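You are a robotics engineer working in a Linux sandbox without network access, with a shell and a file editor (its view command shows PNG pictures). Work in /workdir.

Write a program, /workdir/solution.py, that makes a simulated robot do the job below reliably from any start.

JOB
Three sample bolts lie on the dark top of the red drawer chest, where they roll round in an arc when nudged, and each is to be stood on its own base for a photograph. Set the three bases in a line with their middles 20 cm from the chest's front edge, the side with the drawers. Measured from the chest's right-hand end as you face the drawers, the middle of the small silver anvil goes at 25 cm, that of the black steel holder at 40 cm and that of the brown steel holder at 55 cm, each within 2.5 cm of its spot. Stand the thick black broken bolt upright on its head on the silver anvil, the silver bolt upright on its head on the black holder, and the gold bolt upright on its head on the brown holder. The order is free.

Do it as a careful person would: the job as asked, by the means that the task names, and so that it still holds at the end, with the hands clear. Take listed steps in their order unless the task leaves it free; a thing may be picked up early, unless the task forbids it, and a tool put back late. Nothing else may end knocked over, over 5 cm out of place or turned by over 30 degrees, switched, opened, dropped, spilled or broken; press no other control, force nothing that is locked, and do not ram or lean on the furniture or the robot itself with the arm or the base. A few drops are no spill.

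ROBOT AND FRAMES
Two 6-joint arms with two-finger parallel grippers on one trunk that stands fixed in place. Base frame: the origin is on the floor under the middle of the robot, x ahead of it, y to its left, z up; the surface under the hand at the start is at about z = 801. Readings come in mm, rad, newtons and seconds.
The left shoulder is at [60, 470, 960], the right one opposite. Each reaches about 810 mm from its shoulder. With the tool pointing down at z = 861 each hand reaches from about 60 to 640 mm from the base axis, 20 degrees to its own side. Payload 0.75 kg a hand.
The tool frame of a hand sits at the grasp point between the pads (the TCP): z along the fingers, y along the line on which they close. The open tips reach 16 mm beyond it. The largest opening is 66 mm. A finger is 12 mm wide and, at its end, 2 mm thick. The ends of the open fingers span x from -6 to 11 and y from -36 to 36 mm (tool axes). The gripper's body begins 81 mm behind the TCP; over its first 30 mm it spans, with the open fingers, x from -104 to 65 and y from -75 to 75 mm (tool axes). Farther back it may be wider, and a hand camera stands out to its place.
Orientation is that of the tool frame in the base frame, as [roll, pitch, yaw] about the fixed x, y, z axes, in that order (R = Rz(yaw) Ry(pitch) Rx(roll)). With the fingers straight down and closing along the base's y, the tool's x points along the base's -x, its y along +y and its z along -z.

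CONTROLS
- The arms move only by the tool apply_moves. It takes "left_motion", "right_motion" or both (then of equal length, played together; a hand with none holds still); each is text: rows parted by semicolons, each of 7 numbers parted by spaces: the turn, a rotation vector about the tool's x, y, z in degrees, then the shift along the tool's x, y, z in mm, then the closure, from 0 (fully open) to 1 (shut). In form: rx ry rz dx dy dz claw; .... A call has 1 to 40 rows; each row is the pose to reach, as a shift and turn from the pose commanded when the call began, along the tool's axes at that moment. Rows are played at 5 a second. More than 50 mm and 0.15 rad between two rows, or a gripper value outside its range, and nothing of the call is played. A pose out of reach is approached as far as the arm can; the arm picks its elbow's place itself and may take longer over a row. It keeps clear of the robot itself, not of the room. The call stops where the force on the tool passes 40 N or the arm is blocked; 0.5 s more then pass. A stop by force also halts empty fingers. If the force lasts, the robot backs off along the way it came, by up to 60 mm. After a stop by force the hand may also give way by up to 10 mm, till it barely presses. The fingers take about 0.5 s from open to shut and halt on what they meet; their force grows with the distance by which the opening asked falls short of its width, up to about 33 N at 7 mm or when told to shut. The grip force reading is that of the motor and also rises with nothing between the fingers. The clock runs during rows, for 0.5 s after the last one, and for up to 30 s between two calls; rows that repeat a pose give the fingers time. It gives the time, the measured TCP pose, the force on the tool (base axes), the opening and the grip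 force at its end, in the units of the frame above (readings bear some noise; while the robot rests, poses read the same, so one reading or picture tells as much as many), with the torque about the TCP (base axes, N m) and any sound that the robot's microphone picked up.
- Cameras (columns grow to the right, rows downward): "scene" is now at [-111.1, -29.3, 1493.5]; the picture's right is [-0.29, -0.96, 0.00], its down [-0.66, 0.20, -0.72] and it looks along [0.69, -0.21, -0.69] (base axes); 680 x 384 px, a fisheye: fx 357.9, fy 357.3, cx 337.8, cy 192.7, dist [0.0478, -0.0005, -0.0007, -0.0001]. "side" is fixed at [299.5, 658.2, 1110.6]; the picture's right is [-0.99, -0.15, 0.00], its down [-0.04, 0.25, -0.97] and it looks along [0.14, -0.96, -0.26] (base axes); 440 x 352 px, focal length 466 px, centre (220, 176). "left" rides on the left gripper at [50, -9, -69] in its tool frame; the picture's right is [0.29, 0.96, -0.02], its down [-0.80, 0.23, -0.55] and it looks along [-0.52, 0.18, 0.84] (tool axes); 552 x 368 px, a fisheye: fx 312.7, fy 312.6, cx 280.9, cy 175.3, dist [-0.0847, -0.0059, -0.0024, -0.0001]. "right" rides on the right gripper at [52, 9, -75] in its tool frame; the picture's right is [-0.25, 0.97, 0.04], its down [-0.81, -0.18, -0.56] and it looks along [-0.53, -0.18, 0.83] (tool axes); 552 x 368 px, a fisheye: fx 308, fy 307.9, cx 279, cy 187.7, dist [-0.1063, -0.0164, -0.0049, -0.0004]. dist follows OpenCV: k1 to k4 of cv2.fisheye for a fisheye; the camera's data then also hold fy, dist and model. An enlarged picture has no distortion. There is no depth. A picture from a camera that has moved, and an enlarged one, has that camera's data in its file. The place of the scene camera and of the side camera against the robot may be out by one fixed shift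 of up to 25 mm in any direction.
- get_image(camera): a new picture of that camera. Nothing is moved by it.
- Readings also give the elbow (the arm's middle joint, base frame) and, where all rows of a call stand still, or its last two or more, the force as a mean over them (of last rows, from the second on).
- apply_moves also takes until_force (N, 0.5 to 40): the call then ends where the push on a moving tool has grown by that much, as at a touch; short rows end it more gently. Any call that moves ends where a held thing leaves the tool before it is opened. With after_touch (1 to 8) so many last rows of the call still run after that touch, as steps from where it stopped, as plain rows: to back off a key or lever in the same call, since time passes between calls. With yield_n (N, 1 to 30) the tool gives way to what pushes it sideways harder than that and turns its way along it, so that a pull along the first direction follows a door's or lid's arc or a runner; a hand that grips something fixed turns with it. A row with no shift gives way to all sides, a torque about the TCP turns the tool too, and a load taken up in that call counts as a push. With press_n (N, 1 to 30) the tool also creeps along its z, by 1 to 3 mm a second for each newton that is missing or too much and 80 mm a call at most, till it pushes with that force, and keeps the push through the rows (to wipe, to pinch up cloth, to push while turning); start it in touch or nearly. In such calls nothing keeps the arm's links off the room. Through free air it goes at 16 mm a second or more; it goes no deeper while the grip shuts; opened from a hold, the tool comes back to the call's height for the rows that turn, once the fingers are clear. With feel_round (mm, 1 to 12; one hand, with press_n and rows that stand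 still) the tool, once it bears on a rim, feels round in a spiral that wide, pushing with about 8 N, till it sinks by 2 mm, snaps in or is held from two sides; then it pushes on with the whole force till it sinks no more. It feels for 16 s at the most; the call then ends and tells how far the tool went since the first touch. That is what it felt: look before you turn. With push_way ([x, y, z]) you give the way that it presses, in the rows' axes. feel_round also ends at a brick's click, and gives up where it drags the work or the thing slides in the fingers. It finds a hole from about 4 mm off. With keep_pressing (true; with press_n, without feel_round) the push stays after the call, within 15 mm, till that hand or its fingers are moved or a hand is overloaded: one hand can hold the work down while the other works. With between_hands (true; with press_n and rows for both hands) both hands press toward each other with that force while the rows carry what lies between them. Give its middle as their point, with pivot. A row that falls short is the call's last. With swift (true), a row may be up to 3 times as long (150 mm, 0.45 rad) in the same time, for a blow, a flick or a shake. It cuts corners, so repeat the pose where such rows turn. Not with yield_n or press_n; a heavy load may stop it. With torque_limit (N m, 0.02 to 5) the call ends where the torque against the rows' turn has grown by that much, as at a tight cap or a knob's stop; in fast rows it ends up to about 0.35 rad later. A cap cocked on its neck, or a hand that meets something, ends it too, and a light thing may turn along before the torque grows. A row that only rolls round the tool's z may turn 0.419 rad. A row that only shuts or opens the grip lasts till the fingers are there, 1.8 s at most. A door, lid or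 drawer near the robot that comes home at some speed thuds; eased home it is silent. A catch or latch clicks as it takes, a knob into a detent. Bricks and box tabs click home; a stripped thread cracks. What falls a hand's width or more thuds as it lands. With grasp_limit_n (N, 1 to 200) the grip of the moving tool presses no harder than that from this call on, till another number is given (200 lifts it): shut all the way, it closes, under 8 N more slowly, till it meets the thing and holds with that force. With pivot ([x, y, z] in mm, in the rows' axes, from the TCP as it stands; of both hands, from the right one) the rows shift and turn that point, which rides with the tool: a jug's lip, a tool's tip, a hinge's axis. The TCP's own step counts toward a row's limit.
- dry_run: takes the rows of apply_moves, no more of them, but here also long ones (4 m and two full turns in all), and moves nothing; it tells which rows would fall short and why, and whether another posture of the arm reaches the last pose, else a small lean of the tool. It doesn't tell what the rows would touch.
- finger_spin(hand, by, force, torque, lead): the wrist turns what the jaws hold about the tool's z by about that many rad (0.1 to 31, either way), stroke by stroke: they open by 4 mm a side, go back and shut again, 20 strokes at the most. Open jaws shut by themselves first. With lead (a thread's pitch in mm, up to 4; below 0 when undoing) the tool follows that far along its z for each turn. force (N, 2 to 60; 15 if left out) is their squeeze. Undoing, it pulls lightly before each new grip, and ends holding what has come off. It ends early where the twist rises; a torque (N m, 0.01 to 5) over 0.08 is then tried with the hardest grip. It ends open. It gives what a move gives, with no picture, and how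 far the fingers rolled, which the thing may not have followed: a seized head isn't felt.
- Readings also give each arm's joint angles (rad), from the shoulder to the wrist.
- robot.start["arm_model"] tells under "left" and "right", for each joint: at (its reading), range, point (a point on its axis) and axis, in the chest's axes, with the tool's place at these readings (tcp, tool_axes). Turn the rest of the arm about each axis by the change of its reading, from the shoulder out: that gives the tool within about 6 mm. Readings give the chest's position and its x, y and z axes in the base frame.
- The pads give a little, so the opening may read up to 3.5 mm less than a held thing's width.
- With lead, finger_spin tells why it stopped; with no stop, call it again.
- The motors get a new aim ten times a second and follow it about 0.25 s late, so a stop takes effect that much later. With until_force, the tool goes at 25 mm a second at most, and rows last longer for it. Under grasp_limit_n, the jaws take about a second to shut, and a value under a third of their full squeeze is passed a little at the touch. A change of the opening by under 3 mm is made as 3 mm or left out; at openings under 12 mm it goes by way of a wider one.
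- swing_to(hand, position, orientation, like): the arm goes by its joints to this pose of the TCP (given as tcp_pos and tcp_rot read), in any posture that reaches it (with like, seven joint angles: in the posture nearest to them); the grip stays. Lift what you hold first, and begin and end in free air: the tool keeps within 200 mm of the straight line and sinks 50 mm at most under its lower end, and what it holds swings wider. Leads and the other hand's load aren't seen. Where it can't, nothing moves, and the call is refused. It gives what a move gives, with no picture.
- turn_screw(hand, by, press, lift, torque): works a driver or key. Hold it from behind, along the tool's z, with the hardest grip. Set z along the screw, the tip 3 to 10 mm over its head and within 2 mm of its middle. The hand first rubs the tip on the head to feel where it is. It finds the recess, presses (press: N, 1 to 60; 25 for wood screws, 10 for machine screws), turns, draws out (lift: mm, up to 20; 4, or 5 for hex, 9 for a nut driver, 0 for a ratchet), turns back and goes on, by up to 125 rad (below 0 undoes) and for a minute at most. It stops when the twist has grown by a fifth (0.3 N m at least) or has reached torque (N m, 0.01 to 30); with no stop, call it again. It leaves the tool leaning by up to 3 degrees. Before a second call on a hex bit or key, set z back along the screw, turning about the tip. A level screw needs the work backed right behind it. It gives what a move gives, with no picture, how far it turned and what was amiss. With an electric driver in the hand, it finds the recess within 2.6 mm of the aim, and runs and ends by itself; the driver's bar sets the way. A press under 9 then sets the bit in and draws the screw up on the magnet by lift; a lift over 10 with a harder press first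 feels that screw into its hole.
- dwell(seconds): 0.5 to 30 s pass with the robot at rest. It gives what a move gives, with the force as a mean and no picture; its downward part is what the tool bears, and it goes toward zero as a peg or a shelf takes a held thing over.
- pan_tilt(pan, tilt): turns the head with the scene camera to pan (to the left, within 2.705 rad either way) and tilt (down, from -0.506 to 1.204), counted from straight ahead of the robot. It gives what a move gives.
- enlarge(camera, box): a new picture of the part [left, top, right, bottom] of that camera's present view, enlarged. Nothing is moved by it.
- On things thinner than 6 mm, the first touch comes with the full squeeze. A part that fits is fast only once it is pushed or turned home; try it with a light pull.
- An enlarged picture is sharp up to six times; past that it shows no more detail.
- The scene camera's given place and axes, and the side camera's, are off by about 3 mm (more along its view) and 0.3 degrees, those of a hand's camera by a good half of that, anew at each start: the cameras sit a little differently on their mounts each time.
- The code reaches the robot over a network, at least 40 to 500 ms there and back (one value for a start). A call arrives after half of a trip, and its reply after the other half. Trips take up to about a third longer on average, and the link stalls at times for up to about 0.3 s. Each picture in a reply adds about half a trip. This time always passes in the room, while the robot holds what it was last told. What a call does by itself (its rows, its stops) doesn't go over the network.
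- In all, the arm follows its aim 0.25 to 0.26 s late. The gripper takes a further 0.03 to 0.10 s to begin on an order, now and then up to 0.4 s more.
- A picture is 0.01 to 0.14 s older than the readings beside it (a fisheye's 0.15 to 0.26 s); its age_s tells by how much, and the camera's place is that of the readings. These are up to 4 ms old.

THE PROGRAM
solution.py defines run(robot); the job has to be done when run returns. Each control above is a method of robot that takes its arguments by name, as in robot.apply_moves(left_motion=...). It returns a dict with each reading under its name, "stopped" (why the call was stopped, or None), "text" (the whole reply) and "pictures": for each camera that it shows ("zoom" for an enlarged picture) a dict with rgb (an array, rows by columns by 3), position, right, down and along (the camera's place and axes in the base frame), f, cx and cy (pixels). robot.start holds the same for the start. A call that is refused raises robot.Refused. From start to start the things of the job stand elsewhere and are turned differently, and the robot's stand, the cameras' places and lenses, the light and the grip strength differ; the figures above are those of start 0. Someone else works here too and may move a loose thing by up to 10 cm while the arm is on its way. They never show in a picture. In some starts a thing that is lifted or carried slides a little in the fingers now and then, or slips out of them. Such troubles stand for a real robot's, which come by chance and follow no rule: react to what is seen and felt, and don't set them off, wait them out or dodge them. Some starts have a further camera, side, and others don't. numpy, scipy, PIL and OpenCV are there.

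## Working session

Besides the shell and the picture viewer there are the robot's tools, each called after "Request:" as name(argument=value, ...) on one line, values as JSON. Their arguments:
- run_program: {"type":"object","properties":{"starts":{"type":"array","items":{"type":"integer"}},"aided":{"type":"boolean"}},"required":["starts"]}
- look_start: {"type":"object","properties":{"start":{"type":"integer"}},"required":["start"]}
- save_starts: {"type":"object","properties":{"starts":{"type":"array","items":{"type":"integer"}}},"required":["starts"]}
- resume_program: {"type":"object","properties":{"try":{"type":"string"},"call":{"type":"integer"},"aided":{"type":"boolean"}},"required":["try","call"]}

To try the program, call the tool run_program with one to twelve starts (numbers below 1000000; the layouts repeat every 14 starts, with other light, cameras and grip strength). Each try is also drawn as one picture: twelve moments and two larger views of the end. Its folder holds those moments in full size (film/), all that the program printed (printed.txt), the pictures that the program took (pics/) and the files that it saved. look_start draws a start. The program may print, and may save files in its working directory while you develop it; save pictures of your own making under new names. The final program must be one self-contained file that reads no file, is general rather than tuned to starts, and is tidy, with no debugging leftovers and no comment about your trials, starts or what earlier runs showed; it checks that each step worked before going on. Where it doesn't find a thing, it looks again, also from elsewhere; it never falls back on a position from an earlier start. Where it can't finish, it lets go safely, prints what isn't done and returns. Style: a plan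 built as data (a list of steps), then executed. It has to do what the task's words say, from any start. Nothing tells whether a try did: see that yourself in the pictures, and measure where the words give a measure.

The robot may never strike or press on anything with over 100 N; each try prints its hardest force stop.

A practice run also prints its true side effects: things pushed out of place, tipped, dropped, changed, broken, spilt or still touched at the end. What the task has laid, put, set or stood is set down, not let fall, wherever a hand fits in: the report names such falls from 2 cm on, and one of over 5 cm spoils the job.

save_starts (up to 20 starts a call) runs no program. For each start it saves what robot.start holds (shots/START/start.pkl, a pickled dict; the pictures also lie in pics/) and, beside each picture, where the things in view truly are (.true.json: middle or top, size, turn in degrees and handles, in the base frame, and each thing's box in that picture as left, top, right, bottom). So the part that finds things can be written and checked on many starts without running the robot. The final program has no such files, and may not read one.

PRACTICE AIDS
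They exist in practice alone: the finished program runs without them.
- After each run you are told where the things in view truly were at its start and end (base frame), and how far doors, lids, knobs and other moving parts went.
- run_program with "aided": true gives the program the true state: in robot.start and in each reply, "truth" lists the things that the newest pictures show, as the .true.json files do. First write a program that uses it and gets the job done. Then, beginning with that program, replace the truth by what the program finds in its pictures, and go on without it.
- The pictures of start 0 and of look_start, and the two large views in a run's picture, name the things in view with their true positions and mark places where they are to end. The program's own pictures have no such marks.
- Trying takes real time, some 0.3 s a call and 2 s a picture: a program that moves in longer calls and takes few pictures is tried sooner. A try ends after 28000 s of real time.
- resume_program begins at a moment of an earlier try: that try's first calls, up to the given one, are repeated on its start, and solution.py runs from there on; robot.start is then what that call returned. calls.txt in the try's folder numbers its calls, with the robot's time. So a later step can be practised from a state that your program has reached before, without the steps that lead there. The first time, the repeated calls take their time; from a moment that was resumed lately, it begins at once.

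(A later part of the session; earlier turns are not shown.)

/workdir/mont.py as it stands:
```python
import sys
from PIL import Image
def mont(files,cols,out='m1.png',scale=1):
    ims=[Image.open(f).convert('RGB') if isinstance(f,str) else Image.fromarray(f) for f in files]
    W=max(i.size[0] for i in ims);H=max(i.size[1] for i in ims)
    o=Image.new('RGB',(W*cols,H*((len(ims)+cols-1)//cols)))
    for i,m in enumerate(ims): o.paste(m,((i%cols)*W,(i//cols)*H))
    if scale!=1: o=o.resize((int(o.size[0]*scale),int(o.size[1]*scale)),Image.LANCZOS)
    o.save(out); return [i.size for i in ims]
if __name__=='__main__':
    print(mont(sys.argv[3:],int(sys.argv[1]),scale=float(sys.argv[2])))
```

```bash
cd /workdir && cat src/f_plan.py src/g_steps.py
```

```text
# ---------------------------------------------------------------- the plan

ORDER = ("black holder", "brown holder", "gold bolt", "silver bolt", "anvil", "broken bolt")
STANDOFF = 100  # from so far back a hand first looks at a thing
SPARE = 28      # the fingers open so much wider than a thing
NO_STEP = np.inf, None

# An arm takes a thing with the tool so, in that posture, and leaves it as goal on base (or the top).
Step = namedtuple("Step", "words arm thing tool posture goal base")


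def cheapest(options):
    return min(options, key=lambda option: option[0], default=NO_STEP)


def hold(thing, slant):
    """A thing's pose in the tool frame, where the fingers slant so much toward its foot."""
    shape = thing.shape
    height = 0.55 * shape.length if thing.is_bolt else thing.size * shape.drums[0][2] + 16
    axes = turn("y", 90 + slant)
    return inverse(pose(UP * height - axes @ PADS, axes))


def way_off(thing, tool):
    """The direction from which the fingers come to a thing, and in which they leave it."""
    return -tool[:3, 2] if thing.upright else UP


def stance(world, arm, thing, held, others, near=None):
    """The best (cost, posture) for having the hand on a thing that sits in it as held."""
    unturned = inverse(held)
    if thing.upright:
        turns = range(0, 360, 10)
    else:
        turns = [heading(-thing.place[2, :3]) - heading(unturned[:3, 2])]
    points = hand_points(min(thing.thickness + SPARE, OPEN))
    doubt, options = 0.06 * np.linalg.norm(points, axis=1), []
    for degrees in turns:
        tool = thing.place @ pose(axes=turn("z", degrees)) @ unturned
        ways = STANDOFF * way_off(thing, tool), 35 * UP
        for q in arm.solutions(tool):
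            cost = 0.5 * q[3] ** 2 + 0.3 * q[5] ** 2 + (max(0, 1.4 - q[2]) / 0.35) ** 2
            cost += 0 if near is None else 0.3 * np.abs(q - near).max()
            if cost > cheapest(options)[0]:
                continue
            lines = [arm.line(q, shifted(tool, way), 35) for way in ways]
            if None in lines:
                continue
            passed, at = np.vstack(lines), apply(tool, points)
            room = min((at[:, 2] - TOP - doubt)[points[:, 2] < -25].min(),
                       *[(world.distance(at + part * way, others) - doubt).min()
                         for way in ways for part in (0, 0.3, 0.6, 1)])
            bend = min((passed - JOINTS_FROM).min(), (JOINTS_TO - passed).min(),
                       np.abs(passed[:, 4]).min() - 0.1)
            if room > 3 and bend > 0.08:
                options.append((cost + (max(0, 30 - room) / 8) ** 2
                                + (max(0, 0.33 - bend) / 0.12) ** 2, q))
    return cheapest(options)


def best_step(world, arms, things, words, goal, base=None):
    """The best (cost, step) that brings a thing to a goal."""
    thing = things[goal.name]
    others = [other for other in things.values() if other is not thing]
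    if thing.is_bolt:
        slants = (20, 15, 25, 10, 30, 5, 40) if goal.upright else (0, -10, 10, -20, 20, -30, 30)
    else:
        slants = (70, 60, 80, 50, 90, 40, 30)
    options = []
    for (rank, slant), arm in itertools.product(enumerate(slants), arms):
        held, cost = hold(thing, slant), 0.06 * rank ** 2
        if cost > cheapest(options)[0]:
            break
        taking, posture = stance(world, arm, thing, held, others)
        if cost + taking < cheapest(options)[0]:
            options.append((cost + taking + stance(world, arm, goal, held, others, posture)[0],
                            Step(words, arm, thing, arm.tool_at(posture), posture, goal, base)))
    return cheapest(options)


def is_done(world, things, name):
    if name not in things or not things[name].upright:
        return False
    if name in SPOT_OF:
        return np.linalg.norm(things[name].foot - world.spot(name)) < 16
    return (is_done(world, things, BASE_OF[name])
            and np.linalg.norm(things[name].foot - things[BASE_OF[name]].top) < 6)


def is_free(world, things, goal, margin):
    others = [other for other in things.values() if other.name != goal.name]
    return world.distance(goal.skin(), others).min() > margin


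def final_step(world, arms, things, name):
    """The best (cost, step) that brings a thing to where the job wants it."""
    thing = things[name]
    if name in SPOT_OF:
        goal = thing.at(pose(world.spot(name)))
        if is_free(world, things, goal, 12):
            return best_step(world, arms, things, f"set the {name} on its spot", goal)
    elif is_done(world, things, BASE_OF[name]):
        base = things[BASE_OF[name]]
        return best_step(world, arms, things, f"stand the {name} on the {base.name}",
                         thing.at(pose(base.top)), base.name)
    return NO_STEP


def free_places(world, things, thing):
    """The thing at free places on the top, off the others' spots, the nearest first."""
    resting = thing.resting(thing.is_bolt, heading(world.chest[:3, 0]))
    taken = world.clutter + [world.spot(name) for name in SPOT_OF if name != thing.name]
    places = [resting.moved(apply(world.chest, [back, left, -TOP]))
              for back in (90, 140, 190) for left in range(80, 850, 50)]
    return sorted((place for place in places
                   if is_free(world, things, place, 35) and place.distance(taken).min() > 45),
                  key=lambda place: np.linalg.norm(place.middle - thing.middle))


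def detour(world, arms, things, name, helped, limit):
    """The best (cost, step) that puts a thing elsewhere so that a final step gets easier."""
    options = [(limit, None)]
    for goal in free_places(world, things, things[name])[:16]:
        cost, step = best_step(world, arms, things, f"move the {name} to a handier place", goal)
        if cost + 3 < cheapest(options)[0]:
            after = cheapest(final_step(world, arms, {**things, name: goal}, n) for n in helped)
            options.append((cost + 3 + after[0], step))
    return cheapest(options[1:])


def next_step(world, arms, things):
    """A step for the first open task that is easy enough, or else the easiest way on."""
    names = [name for name in ORDER if name in things and not is_done(world, things, name)]
    options = []
    for name in names:
        options.append(final_step(world, arms, things, name))
        if options[-1][0] > 5 and (name in SPOT_OF or is_done(world, things, BASE_OF[name])):
            options.append(detour(world, arms, things, name, [name], options[-1][0]))
        if cheapest(options)[0] < 10:
            return cheapest(options)[1]
    for name in names:
        options.append(detour(world, arms, things, name, [n for n in names if n != name],
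                              cheapest(options)[0]))
    return cheapest(options)[1]


def make_plan(world, arms):
    """The list of steps that leads from what is seen now to the finished job."""
    things, plan = dict(world.things), []
    while len(plan) < 12 and (step := next_step(world, arms, things)):
        plan.append(step)
        things[step.goal.name] = step.goal
    return plan


# ---------------------------------------------------------------- doing a step

def take(world, step):
    """Come up to a thing, looking at it again and again, grip it and lift it."""
    arm, thing, way = step.arm, step.thing, way_off(step.thing, step.tool)
    arm.grip(thing.thickness + SPARE)
    arm.travel(arm.solve(shifted(step.tool, STANDOFF * way), step.posture))
    for distance, reach, tolerance in ((STANDOFF, 48, 12), (50, 20, 6), (22, 12, 4), (0, 10, 3)):
        goal = shifted(step.tool, distance * way)
        for _ in range(3):
            arm.settle(goal, tolerance / 2)
            arm.sight(arm.picture(), thing, reach)
            if arm.miss(goal) < tolerance:
                break
        else:
            raise Setback(f"the {arm.side} hand does not get to the {thing.name}")
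    arm.grip(0)
    if abs(arm.width + 1.5 - thing.thickness) > 4:
        raise Setback(f"the {arm.side} hand did not get a proper hold of the {thing.name}")
    arm.load = world.things.pop(thing.name).at(inverse(arm.tool) @ thing.place)
    arm.settle(shifted(arm.tool, 30 * UP), 6)
    arm.see_load(arm.picture())


def placing(arm, tool, goal):
    """The tool pose, as near the given one as may be, that has the load at its goal."""
    held = tool @ arm.load.place
    axes = turn_between(held[:3, 2], goal.axis) @ held[:3, :3]
    return pose(goal.foot, axes) @ inverse(arm.load.place)


def touch_down(arm, goal, step, beyond):
    """Sink step by step over a pose until the load rests and the hand sinks no more."""
    trail = []
    while len(trail) < 3 or trail[-3][0] - arm.tool[2, 3] > 0.6 * step:
        height = arm.tool[2, 3]
        if height < goal[2, 3] - beyond:
            raise Setback(f"nothing is felt under the {arm.load.name}")
        trail.append((height, arm.ordered))
        arm.glide(shifted(goal, UP * (height - step - goal[2, 3])))
    arm.play([trail[-3][1]])


def set_on_top(arm, tool, goal):
    arm.settle(shifted(tool, 30 * UP), 5)
    arm.see_load(arm.picture())
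    tool = placing(arm, tool, goal)
    arm.settle(shifted(tool, 28 * UP), 4)
    arm.glide(shifted(tool, 12 * UP), pace=5)
    touch_down(arm, tool, 3.5, 25)


def set_on_base(arm, tool, goal, base):
    """Bring a held bolt over its base, with both in the hand's view, and lower it."""
    def look(reach):
        picture = arm.picture()
        if not arm.see_load(picture):
            raise Setback(f"the {goal.name} is not seen in the {arm.side} hand")
        arm.sight(picture, base, reach)
        return placing(arm, tool, goal)

    back = unit(tool[:3, 2] * [-1, -1, 0])
    arm.settle(lookout(tool), 8)
    arm.settle(lookout(look(40)), 3)
    arm.settle(shifted(look(20), 35 * back + 12 * UP), 3)
    aim = look(10)
    for height, tolerance in ((8, 3), (3, 1.5)):
        for _ in range(4):
            arm.settle(shifted(aim, height * UP), 0.7 * tolerance)
            aim = look(8)
            if arm.miss(shifted(aim, height * UP)) < tolerance:
                break
    touch_down(arm, aim, 2, 8)
    look(8)


def lookout(tool):
    """The pose, short of a base and nodding toward it, from which all of it is in view."""
    nodding = tool @ pose(axes=turn("y", 10))
    return shifted(nodding, 80 * unit(tool[:3, 2] * [-1, -1, 0]) + 15 * UP)


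def let_go(world, arm, thing):
    """Open the fingers gently and draw them away from a thing that rests."""
    for opening in (arm.width + 5, arm.width + 12, thing.thickness + SPARE):
        arm.grip(opening)
    arm.load, world.things[thing.name] = None, thing
    arm.picture()
    arm.glide(shifted(arm.tool, 70 * way_off(thing, arm.tool)), pace=7)


def leave(world, arm, goal, base):
    """Carry the load to its goal, on a base or on the top, and let go of it there."""
    posture = stance(world, arm, goal, arm.load.place, world.things.values(), arm.joints)[1]
    if posture is None:
        raise Setback(f"the {goal.name} cannot be put there as it is held")
    tool = arm.tool_at(posture)
    if base:
        arm.travel(arm.solve(lookout(tool), posture))
        set_on_base(arm, tool, goal, base)
    else:
        arm.travel(arm.solve(shifted(tool, 30 * UP), posture))
        set_on_top(arm, tool, goal)
    let_go(world, arm, goal.at(placing(arm, arm.tool, goal) @ arm.load.place))


def execute(world, step):
    """Do one step, and see that everything is then where the plan expects it."""
    print(step.words)
    base = world.things.get(step.base)
    take(world, step)
    leave(world, step.arm, step.goal.at(pose(base.top)) if base else step.goal, base)
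    step.arm.travel(step.arm.rest)
    expected = dict(world.things)
    world.survey()
    for name, thing in expected.items():
        if name not in world.things or np.linalg.norm(world.things[name].middle - thing.middle) > 15:
            raise Setback(f"the {name} is not where the plan expects it")


def recover(world, step):
    """After a setback: put back what is still held, and bring the hand clear."""
    arm = step.arm
    if arm.load:
        arm.grip(0)
        if arm.width > EMPTY:
            leave(world, arm, step.thing, None)
        arm.load = None
    if arm.miss(arm.tool_at(arm.rest)) > 40:
        arm.grip(step.thing.thickness + SPARE)
        arm.glide(backed(arm.tool, 60))
        arm.travel(arm.rest)


def run(robot):
    world = World(robot)
    arms = [Arm(robot, world, side) for side in ("left", "right")]
    for arm in arms:
        arm.swing(arm.rest)
    world.face(-0.2, 0.85)
    world.measure_chest()
    for _ in range(5):
        world.survey()
        plan = make_plan(world, arms)
        if not plan:
            break
        for step in plan:
            try:
                execute(world, step)
            except Setback as setback:
                print(setback)
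                recover(world, step)
                break
```

```bash
cd /workdir && cat lg sh.py dev.py && ls runs && ./lg 007_start0 0 130 | cut -c1-200
```

```text
#!/bin/bash
# lg run_start from to [pattern]
awk -v a=${2:-0} -v b=${3:-9999} '($1+0>=a && $1+0<=b) || $1+0==0' /workdir/runs/$1/log.txt | grep -E "${4:-.}" | tr -s ' ' | sed 's/\[ /[/g; s/ \]/]/g' | cut -c1-${W:-230}
# sh.py run ids... : draw logged fits
from dev import *
def load(run):
    C,P=pickle.load(open(f'/workdir/runs/{run}/cases.pkl','rb'))
    return C,(lambda p:dict(p,rgb=cv2.imdecode(P[p['rgb']],1)))
def raw(p,items,screens=(),text=''):
    im=(255*(p['rgb']/255.)**0.75).astype(np.uint8)
    for t,col in items:
        P=View(p,t.middle,80,1.0,screens).outline(t)[0]
        for u in project(p,P): cv2.circle(im,tuple(int(a) for a in (u*16).round()),10,col,-1,cv2.LINE_AA,4)
    cv2.putText(im,text,(3,14),0,0.5,(255,255,0),1,cv2.LINE_AA); return im
if __name__=='__main__':
    ims=[]
    for a in sys.argv[1:]:
        if 'start' in a: C,pic=load(a); continue
        c=C[int(a)]
        if c[0]=='near': ims.append(raw(pic(c[1]),[(Thing(*c[2][0]),(255,60,60)),(Thing(*c[6]),(0,255,0))],c[5],'%s %.2f'%(a,c[6][3])))
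        if c[0]=='pic': ims.append(raw(pic(c[1]),[],text=a))
    mont(ims,min(3,len(ims)))
import glob,pickle,sys,time
exec(compile(''.join(open(f).read() for f in sorted(glob.glob('/workdir/src/*.py'))),'src','exec'))
from mont import mont
from explib import named
np.set_printoptions(precision=2,suppress=True,linewidth=200)
NM={'anvil':'anvil','black':'black holder','brown':'brown holder','broken':'broken bolt','silver':'silver bolt','gold':'gold bolt'}
def draw(view,items,out=400,text=''):
    k=out/view.rgb.shape[0]
    im=cv2.resize((255*(np.clip(view.rgb,0,255)/255)**0.75).astype(np.uint8),(out,out),interpolation=cv2.INTER_CUBIC)
    for thing,col in items:
        P=view.outline(thing)[0]
        for u in (view.pixels(P)+0.5)*k-0.5: cv2.circle(im,tuple(int(a) for a in (u*16).round()),10,col,-1,cv2.LINE_AA,4)
    cv2.putText(im,text,(3,14),0,0.45,(255,255,0),1,cv2.LINE_AA)
    return im
class FakeCam:
    def __init__(s,n):
        s.L=pickle.load(open(f'/workdir/runs/00{3 if n in(0,1,3) else 4}_start{n}/log.pkl','rb')); s.start=s.L[0][2]; s.T=named(s.L[4][2]['truth'])
    def pan_tilt(s,**k): pass
    def get_image(s,camera): return s.L[4][2]
    def enlarge(s,camera,box):
        if box[2]-box[0]>300: return s.L[5][2]
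        c=np.reshape(box,(2,2)).mean(0)
        return min((e for e in s.L[8:15] if e[0]=='enlarge'),key=lambda e:np.abs(np.reshape(e[1]['box'],(2,2)).mean(0)-c).max())[2]
002_start0
003_start0
003_start1
003_start3
004_start10
004_start11
004_start12
004_start13
004_start17
004_start2
004_start4
004_start5
004_start6
004_start7
004_start8
004_start9
005_start0
006_start0
006_start1
007_start0
 2.1 swing l [300. 490. 1020.] [0.08, -0.38, 2.09, -0.0, 1.43, 0.08] miss [2.3 -1.2 -4.4] lead [3 -25 6 3 -3 -1]
 3.7 swing r [300. -490. 1020.] [-0.08, -0.38, 2.09, 0.0, 1.43, -0.08] miss [1.6 1. -4.8] lead [-6 -27 6 2 -7 -6]
 4.8 survey anvil 0.56 [293 157 0] black 0.73 [267 417 0] broke 0.58 [98 100 19] brown 0.72 [294 629 0] gold 0.59 [99 703 16] silve 0.61 [78 281 16] missing set()
 4.8 ## set the black holder on its spot
 20.9 grip 61.6 61.9 0.0 moved [-0.6 -1.7 -1.5]
 22.4 swing r [398.3 -306.3 970.8] [0.45, -0.02, 1.91, -0.0, 1.06, -0.04] miss [-3. -1.9 -0.7] lead [3 -3 -10 0 -12 1]
 23.7 swing r [495.6 -121.8 928.] [0.68, 0.42, 1.52, -0.0, 0.68, 0.01] miss [-0.3 -0.5 -1.6] lead [3 -5 -12 0 -12 1]
 24.8 fit#8 sight black holder reach 48 score 0.71 d [-5.3 -19. -6.8] rot [-0.3 2.7 0.]
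 24.8 hand right shift [0.3 18.3 5.1] twist [1.2 -2.3 -0.7]
 26.4 glide r by [-1.3 -18.8 -3.4] miss [-0.8 1.6 -10.1] [-0.4 0.3 0.2] z 917.8 lead [-5 -42 -7 8 10 -5] F [14.0, 11.5, -3.0]
 27.6 glide r by [0.8 -1.6 10.1] miss [-2.2 -1.6 -3.3] [-0.5 0.6 -0.] z 924.7 lead [-5 -44 -12 8 3 -6] F [7.0, 6.2, -5.3]
 28.7 fit#14 sight black holder reach 48 score 0.71 d [-0.3 0.4 -0.7] rot [-0.3 0.1 0.]
 28.7 hand right shift [0.4 17.4 5.6] twist [1.1 -2.6 -0.6]
 30.9 glide r by [21.7 18. -40.5] miss [1.4 -0.5 0.4] [0.2 0.2 -0.2] z 885.1 lead [-1 -11 -6 -1 -14 0] F [-11.7, -8.7, 2.0]
 32.1 fit#19 sight black holder reach 20 score 0.77 d [-1.4 0.8 0.7] rot [-0. 0.1 -0.]
 32.1 hand right shift [1.7 16.6 4.9] twist [1.1 -2.7 -0.6]
 33.8 glide r by [8.3 10. -23.9] miss [-0. 0. 0.5] [0.2 -0. -0.1] z 860.9 lead [4 -9 -9 -4 -11 2] F [-13.1, -10.2, 2.4]
 34.9 fit#24 sight black holder reach 12 score 0.76 d [-0.3 -0.3 1.2] rot [0. -0.2 -0.]
 34.9 hand right shift [2.2 16.9 3.7] twist [1. -2.5 -0.6]
 36.6 glide r by [8.2 6.5 -18.4] miss [0.3 1.7 -0.2] [0.1 -0.3 0.2] z 841.2 lead [2 -11 -7 -5 -6 5] F [-12.2, -10.5, 3.7]
 37.7 glide r by [-0.3 -1.7 0.2] miss [-0.2 -0.7 -1.1] [-0.3 0.1 0.1] z 840.2 lead [-1 -46 -5 0 -1 4] F [5.9, 4.9, -6.4]
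 38.8 fit#30 sight black holder reach 10 score 0.75 d [-0.8 0.6 0.2] rot [0.1 0. -0.]
 38.8 hand right shift [3. 16.3 3.5] twist [1.1 -2.4 -0.6]
 40.5 grip 0.0 33.0 32.6 moved [-0.1 0.2 0.]
 42.1 glide r by [0. 0. 30.] miss [-3.5 -2. -15.9] [-0.8 1.2 0.1] z 854.1 lead [-1 -68 -16 -1 4 0] F [0.7, 0.7, -13.3]
 43.3 glide r by [3.5 2. 15.9] miss [-0.5 0.3 1.9] [0. 0.1 0.2] z 871.9 lead [-1 -65 -14 -5 -2 5] F [1.4, 0.9, -13.6]
 44.4 fit#37 held black holder reach 13 score 0.85 d [1. -2.2 0.3] rot [0.2 0.1 -0.1]
 44.4 load at 32.2 [0.2 -0.6 -0.1] slant 60.4 side -0.4 w 33.0
 46.0 swing r [468.1 -106.9 869.8] [0.7, 0.46, 1.67, 0.02, 0.54, 0.0] miss [2.3 0.6 4.3] lead [2 -62 3 6 -10 -5]
 47.1 fit#41 held black holder reach 13 score 0.85 d [0.5 0. 0.] rot [-0.2 0. -0.1]
 47.1 load at 32.2 [-0.2 -0.9 0.1] slant 60.3 side -0.3 w 33.0
 48.4 glide r by [-2. 0.1 -6.] miss [-0. 1.8 4.1] [0.4 -0.4 0.2] z 871.9 lead [-1 -34 -1 9 -7 -7] F [8.3, 6.9, -2.8]
 49.5 glide r by [0. -1.8 -4.1] miss [0.9 0.7 4.1] [0.5 -0.3 0.1] z 871.9 lead [-1 -27 -1 -3 1 5] F [4.4, 4.2, 0.2]
 50.7 glide r by [-0.9 -0.7 -4.1] miss [0.3 -1. 2.9] [0. -0.2 -0.4] z 870.7 lead [-1 -20 -3 7 -2 -9] F [-1.6, -1.1, -1.7]
 52.3 glide r by [-0.3 1. -18.9] miss [0.3 0.2 3.4] [0.5 -0.3 0.2] z 855.2 lead [1 -12 -7 -1 -3 4] F [0.9, 1.1, 3.2]
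 53.3 glide r by [-0.3 -0.2 -3.5] miss [-0.6 -0.5 -1.8] [0.1 0.1 0.2] z 849.9 lead [3 -13 -11 -12 3 16] F [-7.8, -5.9, -1.4]
 54.4 glide r by [0.6 0.5 -3.5] miss [-1.1 -1.4 -2.] [-0.4 0.5 -0.4] z 844.3 lead [3 -16 -10 -6 -12 5] F [-11.3, -9.9, -0.2]
 55.4 glide r by [1.1 1.4 -3.5] miss [1.2 1.3 2.] [0.3 -0.2 -0.] z 842.8 lead [2 -15 -3 -2 -11 4] F [-0.4, -0.7, 2.9]
 56.4 glide r by [-1.2 -1.3 -3.5] miss [0.8 1. 1.6] [0.4 -0.5 0.1] z 840.9 lead [2 -12 -6 -4 0 8] F [1.6, 1.6, 3.2]
 57.4 glide r by [-0.8 -1. -3.5] miss [0.7 0.6 3.3] [0.3 -0.4 0.] z 840.7 lead [2 -5 -12 -5 7 8] F [-7.6, -7.3, 2.1]
 58.4 glide r by [-0.7 -0.6 -3.5] miss [0.1 0.1 3.6] [0.1 -0.1 -0.] z 840.8 lead [2 2 -11 -4 1 7] F [-8.5, -8.3, 1.5]
 60.7 grip 38.0 37.7 0.1 moved [-0.1 0.1 0.]
 61.9 grip 45.0 44.9 0.2 moved [1.1 0. 0.4]
 63.3 grip 61.6 61.9 0.0 moved [0. 0. 0.]
 67.4 glide r by [-27.2 -22. 60.6] miss [2.7 3.9 10.2] [1.1 -1. 0.4] z 911.0 lead [3 -47 4 -8 0 10] F [12.4, 9.7, -5.4]
 68.7 swing r [373.4 -299.3 967.2] [0.46, -0.12, 2.05, 0.01, 0.99, -0.04] miss [1.2 0.2 5.1] lead [-2 -33 4 -3 6 -2]
 70.1 swing r [303. -473.7 1023.5] [-0.08, -0.38, 2.09, 0.0, 1.43, -0.08] miss [-1.3 0.6 1.1] lead [-8 -23 0 2 8 -6]
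 70.1 survey anvil 0.57 [293 157 0] black 0.72 [199 400 0] broke 0.61 [99 100 19] brown 0.73 [294 629 0] gold 0.61 [99 703 16] silve 0.61 [79 281 16] missing set()
 70.1 ## set the brown holder on its spot
 73.4 grip 67.4 66.0 0.1 moved [-0.5 0.6 -0.6]
 74.9 swing l [400.8 316.3 964.9] [-0.55, -0.06, 2.01, 0.29, 0.95, -0.38] miss [-1.7 3.5 -1.3] lead [-5 0 -14 6 -5 -5]
 76.3 swing l [499.9 143.1 914.7] [-0.73, 0.38, 1.71, 0.59, 0.46, -0.85] miss [-1.4 -0.7 -2.9] lead [-3 -5 -13 11 -9 -9]
 77.4 fit#67 sight brown holder reach 48 score 0.77 d [-7.2 -25. 2.2] rot [3.2 -2.3 -0.]
 77.4 hand left shift [10.8 30.1 -2.7] twist [2.9 1.1 -2.4]
 79.4 glide l by [-10.3 -28.4 5.4] miss [-0.3 0.1 -0.3] [-0.2 -0.1 0.2] z 914.3 lead [-2 -6 -14 -1 2 5] F [-8.4, 11.3, 0.9]
 80.5 fit#72 sight brown holder reach 48 score 0.75 d [2.4 -1.6 0.2] rot [-0.1 0.2 0.]
 80.5 hand left shift [8.1 31.5 -3.1] twist [2.8 1. -2.3]
 82.9 glide l by [33.2 -12. -37.7] miss [-1.4 -1.8 0.3] [-0.4 0. 0.] z 876.6 lead [5 -5 -16 -2 -1 12] F [-10.2, 9.5, 3.6]
 84.0 fit#77 sight brown holder reach 20 score 0.80 d [0.1 3. -0.5] rot [-0. 0.2 0.]
 84.0 hand left shift [7.8 28.4 -2.7] twist [2.7 0.8 -2.2]
 85.7 glide l by [18.8 -1. -22.] miss [0.9 1.6 -1.6] [0.5 -0. -0.3] z 853.3 lead [2 -8 -16 -5 -1 4] F [-12.8, 9.8, 3.2]
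 86.8 glide l by [-0.9 -1.6 1.6] miss [1. -0.9 0.2] [-0.2 -0. 0.] z 855.2 lead [-2 -28 -10 0 -1 1] F [-2.3, 2.7, 0.2]
 87.9 fit#83 sight brown holder reach 12 score 0.80 d [-0.7 1. 0.] rot [0. 0.1 -0.]
 87.9 hand left shift [8.4 27.4 -2.8] twist [2.7 0.7 -2.2]
 89.6 glide l by [11.7 -2.7 -17.] miss [-1.9 1.4 -1.1] [0.2 0. 0.] z 837.0 lead [3 -4 -22 -11 2 15] F [-13.1, 10.2, 3.6]
 90.6 glide l by [1.9 -1.4 1.1] miss [1.1 -0.9 0.6] [-0.1 -0. -0.] z 838.6 lead [2 -6 -16 -4 1 8] F [-11.7, 12.3, 3.5]
 91.6 glide l by [-1.1 0.9 -0.6] miss [0.7 1.1 -1.2] [0.3 0.1 -0.1] z 836.9 lead [0 -31 -1 1 -1 -6] F [7.8, -9.5, -1.7]
 92.6 glide l by [-0.7 -1.1 1.2] miss [0. 0.9 -1.5] [0.3 0.2 0.] z 836.6 lead [-3 -33 1 6 -6 -13] F [0.3, 0.7, -1.5]
 93.7 fit#91 sight brown holder reach 10 score 0.74 d [0.1 1.7 -0.3] rot [0.1 0.1 0.]
 93.7 hand left shift [8.3 25.7 -2.5] twist [2.7 0.6 -2.3]
 95.4 grip 0.0 38.8 33.1 moved [0.3 -0.3 0.]
 97.0 glide l by [0. 0. 30.] miss [-4. 0.9 -20.3] [1.1 1.5 -0.2] z 846.6 lead [-1 -65 -18 3 2 4] F [0.6, 0.2, -13.3]
 98.4 glide l by [4. -0.9 20.3] miss [-0.8 -0.4 -1.2] [0.1 0.2 0.1] z 865.7 lead [1 -67 -16 3 -2 0] F [4.3, -2.6, -13.2]
 99.6 fit#98 held brown holder reach 13 score 0.82 d [-0.3 -2. 0.] rot [-0.1 -0.2 -2.2]
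 99.6 load at 29.6 [0.1 -1.1 -0.1] slant 50.2 side 0.1 w 38.8
101.0 swing l [467.7 44.9 866.9] [-0.96, 0.63, 1.45, 0.71, 0.55, -0.97] miss [1.2 0.8 -0.1] lead [-2 -69 3 9 -7 -2]
102.1 fit#102 held brown holder reach 13 score 0.83 d [-0.3 0.2 0.2] rot [-0.1 -0. -0.2]
102.1 load at 29.4 [0.4 -1. -0.3] slant 50.3 side 0.1 w 38.8
104.0 glide l by [-0.7 -1.2 -19.6] miss [0.1 2.5 -8.6] [0.6 0.4 0.2] z 840.1 lead [-4 -20 -1 9 -6 -3] F [1.0, 0.3, 2.9]
105.1 glide l by [-0.1 -2.5 -3.5] miss [-0.6 0.3 -0.1] [-0.2 -0.1 -0.2] z 836.6 lead [-4 -17 -9 0 3 4] F [3.0, -2.0, 1.7]
106.1 glide l by [0.6 -0.3 -3.5] miss [-0.5 0.3 3.6] [-0.2 -0.2 -0.2] z 836.7 lead [-5 -7 -23 0 7 2] F [-8.3, 11.4, 3.9]
107.1 glide l by [0.5 -0.3 -3.5] miss [0.9 -2. 3.3] [-0.1 -0.3 -0.1] z 836.5 lead [-3 -6 -14 2 2 -3] F [-10.2, 15.9, 3.2]
108.1 glide l by [-0.9 2. -3.5] miss [0.8 -2.1 3.2] [-0.3 -0.3 0.] z 836.2 lead [2 -5 -2 1 -1 -1] F [1.1, -4.0, 6.1]
110.5 grip 43.4 43.5 0.0 moved [0. 0. 0.]
111.7 grip 50.4 50.7 0.0 moved [-1. 0.3 -1.6]
113.1 grip 67.4 65.6 0.0 moved [0.1 1.3 -0.4]
117.2 glide l by [-39.7 20.6 53.9] miss [1.1 -2.3 12.2] [-1. -0.5 0.3] z 900.5 lead [-2 -47 11 7 -6 1] F [9.2, -14.1, -6.2]
118.6 swing l [368.7 289. 959.] [-0.78, -0.06, 2.02, 0.38, 1.0, -0.49] miss [-0.2 -1.3 3.9] lead [5 -32 3 -5 7 8]
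120.4 swing l [308.3 515.7 1017.5] [0.08, -0.38, 2.09, -0.0, 1.43, 0.08] miss [-0.8 -0.3 1.6] lead [6 -26 4 -5 4 0]
120.4 survey anvil 0.57 [293 157 0] black 0.73 [199 400 0] broke 0.61 [99 100 19] brown 0.74 [204 547 0] d[3.7 -3.3 0.] gold 0.60 [99 703 16] silve 0.61 [79 281 16] missing set()
120.4 ## stand the gold bolt on the brown holder
123.8 grip 48.0 47.6 0.2 moved [-1. 0.5 0.5]
125.2 swing l [359.3 355.9 969.] [-0.4, 0.1, 1.77, -0.08, 1.55, -0.25] miss [0.4 2.7 -0.3] lead [-7 -3 -12 -2 4 -6]
126.7 swing l [412.2 195.9 918.3] [-0.65, 0.6, 1.18, -0.16, 1.66, -0.59] miss [-1.1 -0.5 -2.2] lead [-2 -6 -15 -6 6 -8]
127.8 fit#123 sight gold bolt reach 48 score 0.65 d [8.3 10. -8.4] rot [0.6 -1.6 -0.8]
127.8 hand left shift [3.3 16.9 6.] twist [3.5 2.1 -2.8]
129.3 glide l by [6.2 10.3 -6.5] miss [0.3 -1.5 -5.1] [0.1 0.3 0.2] z 913.1 lead [3 -39 0 1 1 2] F [15.4, -12.9, 0.6]
```

View /workdir/start0/pics/000_scene.png

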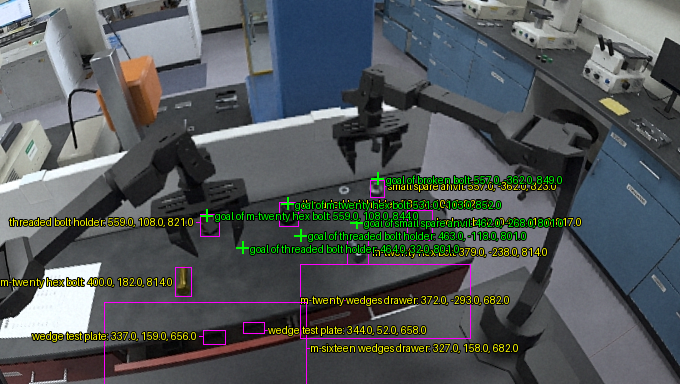

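```bash
cd /workdir && W=170 ./lg 007_start0 127 215
```

```text
127.8 fit#123 sight gold bolt reach 48 score 0.65 d [8.3 10. -8.4] rot [0.6 -1.6 -0.8]
127.8 hand left shift [3.3 16.9 6.] twist [3.5 2.1 -2.8]
129.3 glide l by [6.2 10.3 -6.5] miss [0.3 -1.5 -5.1] [0.1 0.3 0.2] z 913.1 lead [3 -39 0 1 1 2] F [15.4, -12.9, 0.6]
130.4 fit#128 sight gold bolt reach 48 score 0.63 d [-0.2 -0.2 0.8] rot [-0.6 0.3 -0.]
130.4 hand left shift [3. 16.1 5.2] twist [3. 1.8 -3.]
132.7 glide l by [0.4 2. -43.6] miss [-0.9 0. 0.4] [0.1 -0.1 0.1] z 868.7 lead [5 -4 -7 -5 3 6] F [2.5, -2.1, 4.3]
133.8 fit#133 sight gold bolt reach 20 score 0.70 d [-0.9 0.4 0.2] rot [0.2 0.4 -0.3]
133.8 hand left shift [3.5 15.8 5.] twist [3.2 1.5 -3.3]
135.5 glide l by [0.3 0.8 -28.2] miss [1.7 1.2 -0.] [-0.2 -0.2 -0.2] z 840.3 lead [1 -3 -8 -3 9 -2] F [3.4, -2.2, 4.8]
136.5 glide l by [-1.7 -1.2 0.] miss [-0.8 0.7 -2.9] [0.2 0.3 -0.3] z 837.4 lead [-2 -9 -8 -4 9 -7] F [-10.2, 9.5, 2.1]
137.5 glide l by [0.8 -0.7 2.9] miss [-0.9 0.7 -0.7] [0.4 0.6 0.] z 839.6 lead [-3 -45 -2 -4 -4 -5] F [-4.1, 3.9, -6.3]
138.6 fit#140 sight gold bolt reach 12 score 0.67 d [0. 1.3 0.4] rot [0.2 0.1 -0.3]
138.6 hand left shift [3.4 14.7 4.6] twist [3.5 1.3 -3.5]
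140.3 glide l by [0.9 0.4 -20.8] miss [1.5 -1.2 1.] [-0.4 -0.3 0.1] z 819.3 lead [-4 -8 1 -1 0 -3] F [2.5, -1.9, 4.7]
141.4 glide l by [-1.5 1.2 -1.] miss [0.6 -0.6 -0.7] [-0.2 -0. 0.1] z 817.5 lead [-5 -10 2 5 4 -4] F [7.9, -6.3, 5.3]
142.5 fit#146 sight gold bolt reach 10 score 0.65 d [0.3 0.1 0.] rot [-0.3 -0.2 0.1]
142.5 hand left shift [3.1 14.5 4.6] twist [3.2 1.6 -3.5]
144.2 grip 0.0 19.0 33.2 moved [-0.4 -0.4 -0.]
145.8 glide l by [0. 0. 30.] miss [-0.1 0.4 -4.] [0.4 0.5 -0.1] z 843.5 lead [-3 -58 -4 1 -1 -5] F [-0.4, 0.8, -10.7]
146.9 fit#152 held gold bolt reach 13 score 0.67 d [-0.6 -2.4 0.6] rot [-0.4 -0.1 -1.4]
146.9 load at 40.2 [0.4 -1.4 -1.3] slant 15.3 side -1.3 w 19.0
148.8 swing l [414.5 165.2 862.1] [-0.71, 0.41, 1.72, -0.1, 0.79, -0.32] miss [0.5 0. 4.3] lead [-3 -51 7 -1 -11 1]
150.4 swing l [416.9 135.2 880.7] [-0.78, 0.3, 2.01, -0.05, 0.12, -0.13] miss [0.1 0.5 0.8] lead [-4 -49 7 9 -15 -12]
151.9 swing l [419.3 105.3 899.3] [-0.82, 0.36, 2.16, -0.01, -0.54, 0.07] miss [-0.8 -0.7 9.6] lead [1 -7 3 24 -15 -20]
152.9 glide l by [0.8 0.7 -9.6] miss [-1.9 -0.7 -2.1] [-0.1 0.3 -0.5] z 897.2 lead [5 -11 -10 6 -10 -8] F [-8.1, 5.6, 4.0]
154.1 fit#159 held gold bolt reach 13 score 0.71 d [-0.3 0.6 -0.1] rot [-0.8 1. -4.7]
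154.1 load at 40.4 [0.5 -1.3 -1.9] slant 15.2 side -0.9 w 18.4
154.1 fit#160 sight brown holder reach 40 score 0.16 d [30.5 -3.3 -0.5] rot [3.6 -0.6 -0.]
154.1 ## the brown holder is not where it was
155.8 grip 0.0 18.4 32.9 moved [0. 0. 0.]
157.3 swing l [415.8 135.4 880.3] [-0.78, 0.29, 2.02, -0.04, 0.12, -0.14] miss [0.5 2.2 -9.5] lead [1 -47 -11 -1 -1 -4]
158.9 swing l [414.3 166.3 863.3] [-0.71, 0.4, 1.73, -0.09, 0.78, -0.34] miss [1.1 -1.9 8.4] lead [4 -10 -11 -5 2 -2]
160.5 swing l [412.8 197.2 846.3] [-0.63, 0.68, 1.31, -0.14, 1.44, -0.53] miss [1. 0.2 -0.9] lead [3 -9 -14 -6 9 -4]
161.6 fit#167 held gold bolt reach 13 score 0.71 d [0.2 -0. -0.] rot [0.1 -0. -0.1]
161.6 load at 40.2 [0.5 -1.3 -1.9] slant 15.2 side -1.0 w 18.4
163.5 glide l by [-1.2 -0.1 -17.7] miss [-0.8 0.5 -1.7] [0.2 0.5 0.2] z 826.6 lead [1 -15 -1 -3 -4 -1] F [-7.7, 4.6, 2.1]
164.5 glide l by [0.8 -0.5 -3.5] miss [1.5 -0.1 0.5] [-0.2 -0.5 0.2] z 823.6 lead [0 -12 -3 -2 3 2] F [3.2, -3.0, 3.1]
165.5 glide l by [-1.5 0.1 -3.5] miss [0.8 -0. 1.] [-0.2 -0.2 -0.1] z 821.1 lead [-1 -10 -3 -3 6 -2] F [-1.9, 1.3, 0.5]
166.5 glide l by [-0.8 0. -3.5] miss [-0.6 1. -0.4] [0.1 0.3 -0.1] z 817.1 lead [-2 -12 -3 -3 1 -5] F [-13.3, 11.5, 2.5]
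167.5 glide l by [0.6 -1. -3.5] miss [-0.2 0.7 3.4] [0.1 0.2 -0.1] z 817.0 lead [-3 -7 0 -3 -11 -7] F [-7.8, 8.4, 11.3]
168.6 glide l by [0.2 -0.7 -3.5] miss [-0.2 0.7 3.5] [0.1 0.2 -0.1] z 817.0 lead [-4 -2 2 -3 -23 -8] F [-2.0, 3.3, 14.7]
169.6 glide l by [0.2 -0.7 -3.5] miss [0.4 0.3 3.3] [-0. 0. -0.1] z 816.8 lead [-5 3 5 -3 -31 -10] F [2.0, 1.6, 20.4]
171.8 grip 23.4 23.5 0.0 moved [-0.2 1.1 0.1]
173.2 grip 30.4 30.6 0.1 moved [-0.2 -0.3 0.]
174.6 grip 48.0 47.6 0.0 moved [-0.2 -0.3 0.]
178.9 glide l by [0. 0. 70.] miss [-2. -0.3 -7.3] [0.4 1. -0.3] z 879.8 lead [0 -47 -10 2 3 -4] F [-1.3, 0.7, -7.5]
180.2 grip 48.0 47.6 0.0 moved [0. 0. 0.]
182.4 glide l by [21.7 -0.5 55.9] miss [0.1 -0.2 0.3] [0. 0. -0.] z 936.1 lead [0 -13 -6 2 0 -4] F [-19.6, 12.6, -2.9]
183.9 swing l [367.6 350.6 980.3] [-0.37, 0.15, 1.7, -0.07, 1.6, -0.23] miss [0.7 -1.5 5.4] lead [5 -37 5 0 -3 9]
185.3 swing l [303.1 504.5 1024.6] [0.08, -0.38, 2.09, 0.0, 1.43, 0.08] miss [-1.3 -0.5 2.6] lead [4 -22 2 3 -1 -2]
185.3 survey anvil 0.58 [293 157 0] black 0.72 [199 400 0] broke 0.60 [99 100 19] brown 0.74 [204 547 0] gold 0.61 [100 702 16] silve 0.60 [79 281 16] missing set()
185.3 ## stand the gold bolt on the brown holder
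189.3 grip 48.0 47.6 0.0 moved [-0.4 0.9 0.2]
190.7 swing l [357.3 350.3 972.8] [-0.38, 0.1, 1.78, -0.07, 1.52, -0.23] miss [-0.8 3.1 -0.8] lead [-8 -4 -11 -2 1 -8]
192.2 swing l [413.2 195.7 918.3] [-0.63, 0.59, 1.22, -0.14, 1.62, -0.56] miss [-1.3 -2.2 -1.6] lead [-1 -3 -17 -6 10 -3]
193.2 fit#192 sight gold bolt reach 48 score 0.64 d [-0.3 -0.9 -5.5] rot [0.7 2. 0.5]
193.2 hand left shift [-0.3 16.8 10.3] twist [3.7 -0.4 -2.8]
195.6 glide l by [4.9 -0.1 -53.3] miss [-2. 0. -0.2] [0. 0.3 -0.] z 868.1 lead [5 -5 -12 -3 1 1] F [-9.2, 6.0, 2.8]
196.7 fit#197 sight gold bolt reach 20 score 0.58 d [-3.6 1.3 1.1] rot [-0.3 3.8 0.4]
196.7 hand left shift [-0.3 15.1 9.8] twist [3.2 -4.2 -2.6]
198.5 glide l by [2. 1.6 -27.3] miss [0.6 0.3 -1.7] [0.1 -0.2 0.4] z 838.6 lead [4 -7 -16 -4 12 4] F [-15.4, 10.2, 1.3]
199.6 fit#202 sight gold bolt reach 12 score 0.57 d [-2. 0.6 3.3] rot [-0.9 -5.2 -0.2]
199.6 hand left shift [3.7 14.2 5.3] twist [2.4 1. -3.1]
201.3 glide l by [-5.1 0.2 6.4] miss [2. 0.8 -8.6] [0.2 1. 0.2] z 831.7 lead [-7 -51 6 5 -5 -8] F [17.8, -11.4, -5.0]
202.3 glide l by [-2. -0.8 8.6] miss [-0.2 -0.4 -0.9] [-0.1 -0.4 -0.2] z 839.4 lead [-5 -49 0 2 5 -9] F [17.3, -11.5, -3.7]
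203.4 fit#208 sight gold bolt reach 12 score 0.70 d [0.4 -0.7 0.7] rot [-0.1 -0.5 -0.6]
203.4 hand left shift [3.5 14.9 4.5] twist [2.5 1.5 -3.6]
205.1 glide l by [0.3 -0.3 -20.3] miss [-0.8 0.5 0.2] [-0. -0.1 -0.5] z 818.5 lead [-4 -6 -6 0 7 -5] F [-0.7, 0.7, 4.6]
206.2 fit#213 sight gold bolt reach 10 score 0.63 d [-0.4 0.7 0.5] rot [-0.3 0.4 0.]
206.2 hand left shift [3.9 14.2 4.1] twist [2.2 1.1 -3.7]
207.9 grip 0.0 19.0 32.8 moved [-0.2 0.2 -0.9]
209.6 glide l by [0. 0. 30.] miss [-0.9 0. -1.5] [0.4 0.3 -0.] z 844.8 lead [-2 -55 -7 -3 1 -5] F [0.0, 0.3, -10.9]
210.7 fit#219 held gold bolt reach 13 score 0.69 d [-0.3 -1. -0.9] rot [0.1 0.4 -0.5]
210.7 load at 38.8 [0.3 -1.4 -1.1] slant 14.5 side -0.3 w 19.0
212.6 swing l [414. 166.1 862.5] [-0.71, 0.4, 1.73, -0.08, 0.77, -0.34] miss [2.1 -0.7 5.] lead [-5 -52 7 3 -14 -1]
214.2 swing l [416.9 136.1 880.2] [-0.78, 0.29, 2.02, -0.01, 0.11, -0.15] miss [-1. -0.6 1.] lead [-3 -48 3 4 -7 -10]
```

```bash
cd /workdir && W=150 ./lg 007_start0 215 480 '##|!!|survey|fit#|hand (l|r)|load at' | tail -75
```

```text
289.0 hand right shift [6.1 14.4 -2.] twist [-1. -2.6 -3.1]
293.5 fit#322 held silver bolt reach 13 score 0.59 d [-0.5 -0.6 0.5] rot [0.5 -0.2 0.3]
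293.5 load at 39.5 [0.3 -0.4 -0.8] slant 19.8 side 0.5 w 19.0
299.5 fit#328 held silver bolt reach 13 score 0.59 d [0.3 0.3 -0.9] rot [0.9 -0.1 1.9]
299.5 load at 40.3 [0.1 -0.4 -0.3] slant 20.4 side 0.2 w 19.0
299.5 fit#329 sight black holder reach 40 score 0.76 d [5.5 4.3 -7.3] rot [-0. 1.4 -0.]
299.5 hand right shift [-1.6 10.1 3.5] twist [-0.6 -3.6 -3.9] foot-top [-74. -59.3 20.8] tilt [5.8 5.7]
303.4 fit#335 held silver bolt reach 13 score 0.61 d [-0. 0.1 0.2] rot [-0.2 0.5 1.3]
303.4 load at 40.2 [0.1 -0.3 -0.3] slant 19.9 side 0.2 w 19.0
303.4 fit#336 sight black holder reach 20 score 0.80 d [0.1 -0.9 -1.4] rot [-0.8 0.6 0.]
303.4 hand right shift [-2.5 9.8 3.5] twist [-0.8 -4.6 -3.6] foot-top [-69.1 -55.8 13.9] tilt [7.5 6.1]
306.8 fit#341 held silver bolt reach 13 score 0.63 d [0.3 0. -0.1] rot [-0.1 0.1 -0.1]
306.8 load at 40.3 [0. -0.5 -0.1] slant 19.8 side 0.3 w 19.0
306.8 fit#342 sight black holder reach 10 score 0.78 d [-1.2 -2.1 -1.7] rot [-0.1 -0.4 -0.]
306.8 hand right shift [-0.8 11.8 5.4] twist [-0.9 -4.3 -3.4] foot-top [-26. -21.1 14.6] tilt [0.4 0.3]
309.9 fit#347 held silver bolt reach 13 score 0.62 d [-0.4 -0.2 0.2] rot [0.2 -0.3 0.2]
309.9 load at 40.1 [0.2 -0.4 -0.5] slant 20.2 side 0.3 w 19.0
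309.9 fit#348 sight black holder reach 8 score 0.81 d [0.1 -0. -1.2] rot [0.6 -1. 0.]
309.9 hand right shift [0.4 12.6 6.7] twist [-0.9 -3.2 -3.2] foot-top [-0.1 0.3 8.] tilt [1.1 0.2]
312.4 fit#353 held silver bolt reach 13 score 0.62 d [0.3 -0.1 -0.2] rot [-0.2 0.2 -0.2]
312.4 load at 40.3 [0.1 -0.6 -0.3] slant 19.9 side 0.2 w 19.0
312.4 fit#354 sight black holder reach 8 score 0.66 d [0.4 -0.3 -0.3] rot [0.2 -0.4 0.]
312.4 hand right shift [0.5 13.2 7.] twist [-0.9 -2.8 -3.2] foot-top [-0.4 -0.7 2.6] tilt [0.5 0.5]
319.7 fit#364 held silver bolt reach 13 score 0.65 d [-0.6 0. 0.1] rot [-0.1 0.2 0.9]
319.7 load at 40.1 [0.3 -0.2 -0.7] slant 19.6 side 0.2 w 19.0
319.7 fit#365 sight black holder reach 8 score 0.56 d [-0.6 0.6 -0.1] rot [0. -0.1 0.]
319.7 hand right shift [1.2 12.6 7.1] twist [-0.9 -2.7 -3.1] foot-top [0.6 0.3 -0.6] tilt [-0.1 0.1]
333.2 survey anvil 0.57 [293 157 0] black 0.69 [200 400 0] broke 0.61 [99 100 19] brown 0.71 [204 547 0] gold 0.63 [204 547 39] silve 0.69 [199 400 47
333.2 ## set the anvil on its spot
341.8 fit#383 sight anvil reach 48 score 0.48 d [1.9 -8.3 9.6] rot [-2.6 -4.6 -0.]
341.8 hand right shift [6.5 16.7 3.7] twist [-1.5 2.5 -2.6]
346.1 fit#389 sight anvil reach 20 score 0.56 d [3.9 -2. 1.5] rot [-0.1 0. 0.]
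346.1 hand right shift [2.5 18.7 2.2] twist [-1.6 2.5 -2.5]
348.9 fit#394 sight anvil reach 12 score 0.62 d [0.7 0.4 0.7] rot [-0.1 0.2 -0.]
348.9 hand right shift [1.7 18.1 1.4] twist [-1.7 2.3 -2.4]
351.7 fit#399 sight anvil reach 10 score 0.64 d [0.5 -0.1 2.1] rot [-0.4 -0.3 -0.]
351.7 hand right shift [1.3 18.1 -0.7] twist [-2. 2.8 -2.2]
357.3 fit#406 held anvil reach 13 score 0.70 d [0.4 -1.1 -1.6] rot [0.6 0.4 -0.1]
357.3 load at 35.1 [-0.9 -0.7 0.8] slant 49.7 side -0.3 w 17.7
359.9 fit#410 held anvil reach 13 score 0.74 d [-0.1 0.3 -0.1] rot [-0.2 -0.4 -0.7]
359.9 load at 35.2 [-0.7 -0.5 0.6] slant 50.1 side -0.3 w 17.7
383.3 survey anvil 0.58 [200 250 0] black 0.70 [200 400 0] broke 0.60 [99 100 19] brown 0.72 [204 547 0] gold 0.63 [204 547 39] silve 0.69 [199 400 47
383.3 ## stand the broken bolt on the anvil
389.8 fit#436 sight broken bolt reach 48 score 0.63 d [-14.6 8.4 5.4] rot [1.2 5.4 -1.6]
389.8 hand right shift [6.8 12.3 -4.1] twist [-0.3 -2.6 -3.]
393.1 fit#441 sight broken bolt reach 20 score 0.65 d [-1.3 -1. -5.6] rot [-2.4 0.8 -0.1]
393.1 hand right shift [7.3 10.8 1.6] twist [-2.4 -3.4 -4.2]
395.7 fit#446 sight broken bolt reach 20 score 0.62 d [-0.5 -0.1 -0.2] rot [-0.6 -0.5 0.2]
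395.7 hand right shift [8.2 10.3 1.7] twist [-3. -2.9 -4.3]
400.6 fit#453 sight broken bolt reach 12 score 0.63 d [0.9 -1.4 5.1] rot [2.7 -0.7 0.1]
400.6 hand right shift [7.5 12.7 -3.5] twist [-0.6 -2.2 -3.1]
404.2 fit#459 sight broken bolt reach 12 score 0.63 d [0.6 0.4 -0.4] rot [0.3 -0.3 -0.6]
404.2 hand right shift [7. 12.5 -3.2] twist [-0.1 -2. -3.5]
408.0 fit#465 sight broken bolt reach 10 score 0.63 d [0.2 0.2 0.3] rot [0. 0.3 0.1]
408.0 hand right shift [6.8 12.4 -3.5] twist [-0.1 -2.3 -3.4]
412.4 fit#471 held broken bolt reach 13 score 0.65 d [-0.5 -0.8 -0.] rot [-0. -0.2 0.1]
412.4 load at 43.6 [0.5 -0.1 -1.4] slant 20.0 side 0.4 w 23.5
418.5 fit#477 held broken bolt reach 13 score 0.70 d [0.3 0.4 0.1] rot [0.1 -0.2 0.1]
418.5 load at 43.4 [0.4 0.1 -1.1] slant 20.2 side 0.4 w 23.5
418.5 fit#478 sight anvil reach 40 score 0.15 d [9.6 4.1 -6.2] rot [0.1 -0.1 0.]
418.5 ## the anvil is not where it was
425.8 fit#485 held broken bolt reach 13 score 0.67 d [0.5 -0.4 0.3] rot [-0. 0.1 0.1]
425.8 load at 42.9 [0.5 -0.3 -1.4] slant 20.1 side 0.5 w 23.5
449.1 survey anvil 0.58 [200 250 0] black 0.69 [200 400 0] broke 0.59 [98 100 19] gold 0.63 [204 547 39] silve 0.69 [199 400 47] missing {'brown holde
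449.1 ## stand the broken bolt on the anvil
464.3 fit#510 sight broken bolt reach 48 score 0.65 d [-2. -0.9 -4.1] rot [0.1 3.2 -0.1]
464.3 hand right shift [2.7 13.6 1.1] twist [-0. -5.5 -3.4]
467.8 fit#515 sight broken bolt reach 20 score 0.64 d [-2.4 0.7 -0.2] rot [-1.3 -1.3 0.1]
467.8 hand right shift [6.3 11.6 1.] twist [-1.2 -4.2 -3.9]
471.9 fit#521 sight broken bolt reach 12 score 0.61 d [0.5 -0.5 4.5] rot [1. -2.1 0.2]
471.9 hand right shift [6.5 12.5 -3.9] twist [-0.3 -2.1 -3.3]
475.5 fit#527 sight broken bolt reach 12 score 0.62 d [-0.2 0.2 -0.1] rot [0.1 -0.1 -0.3]
475.5 hand right shift [6.8 12.4 -3.8] twist [-0.1 -2. -3.5]
478.3 fit#532 sight broken bolt reach 10 score 0.63 d [-0.4 0.3 -0.5] rot [0.1 0.1 0.1]
478.3 hand right shift [7.2 12.1 -3.3] twist [-0.1 -2.1 -3.4]
```

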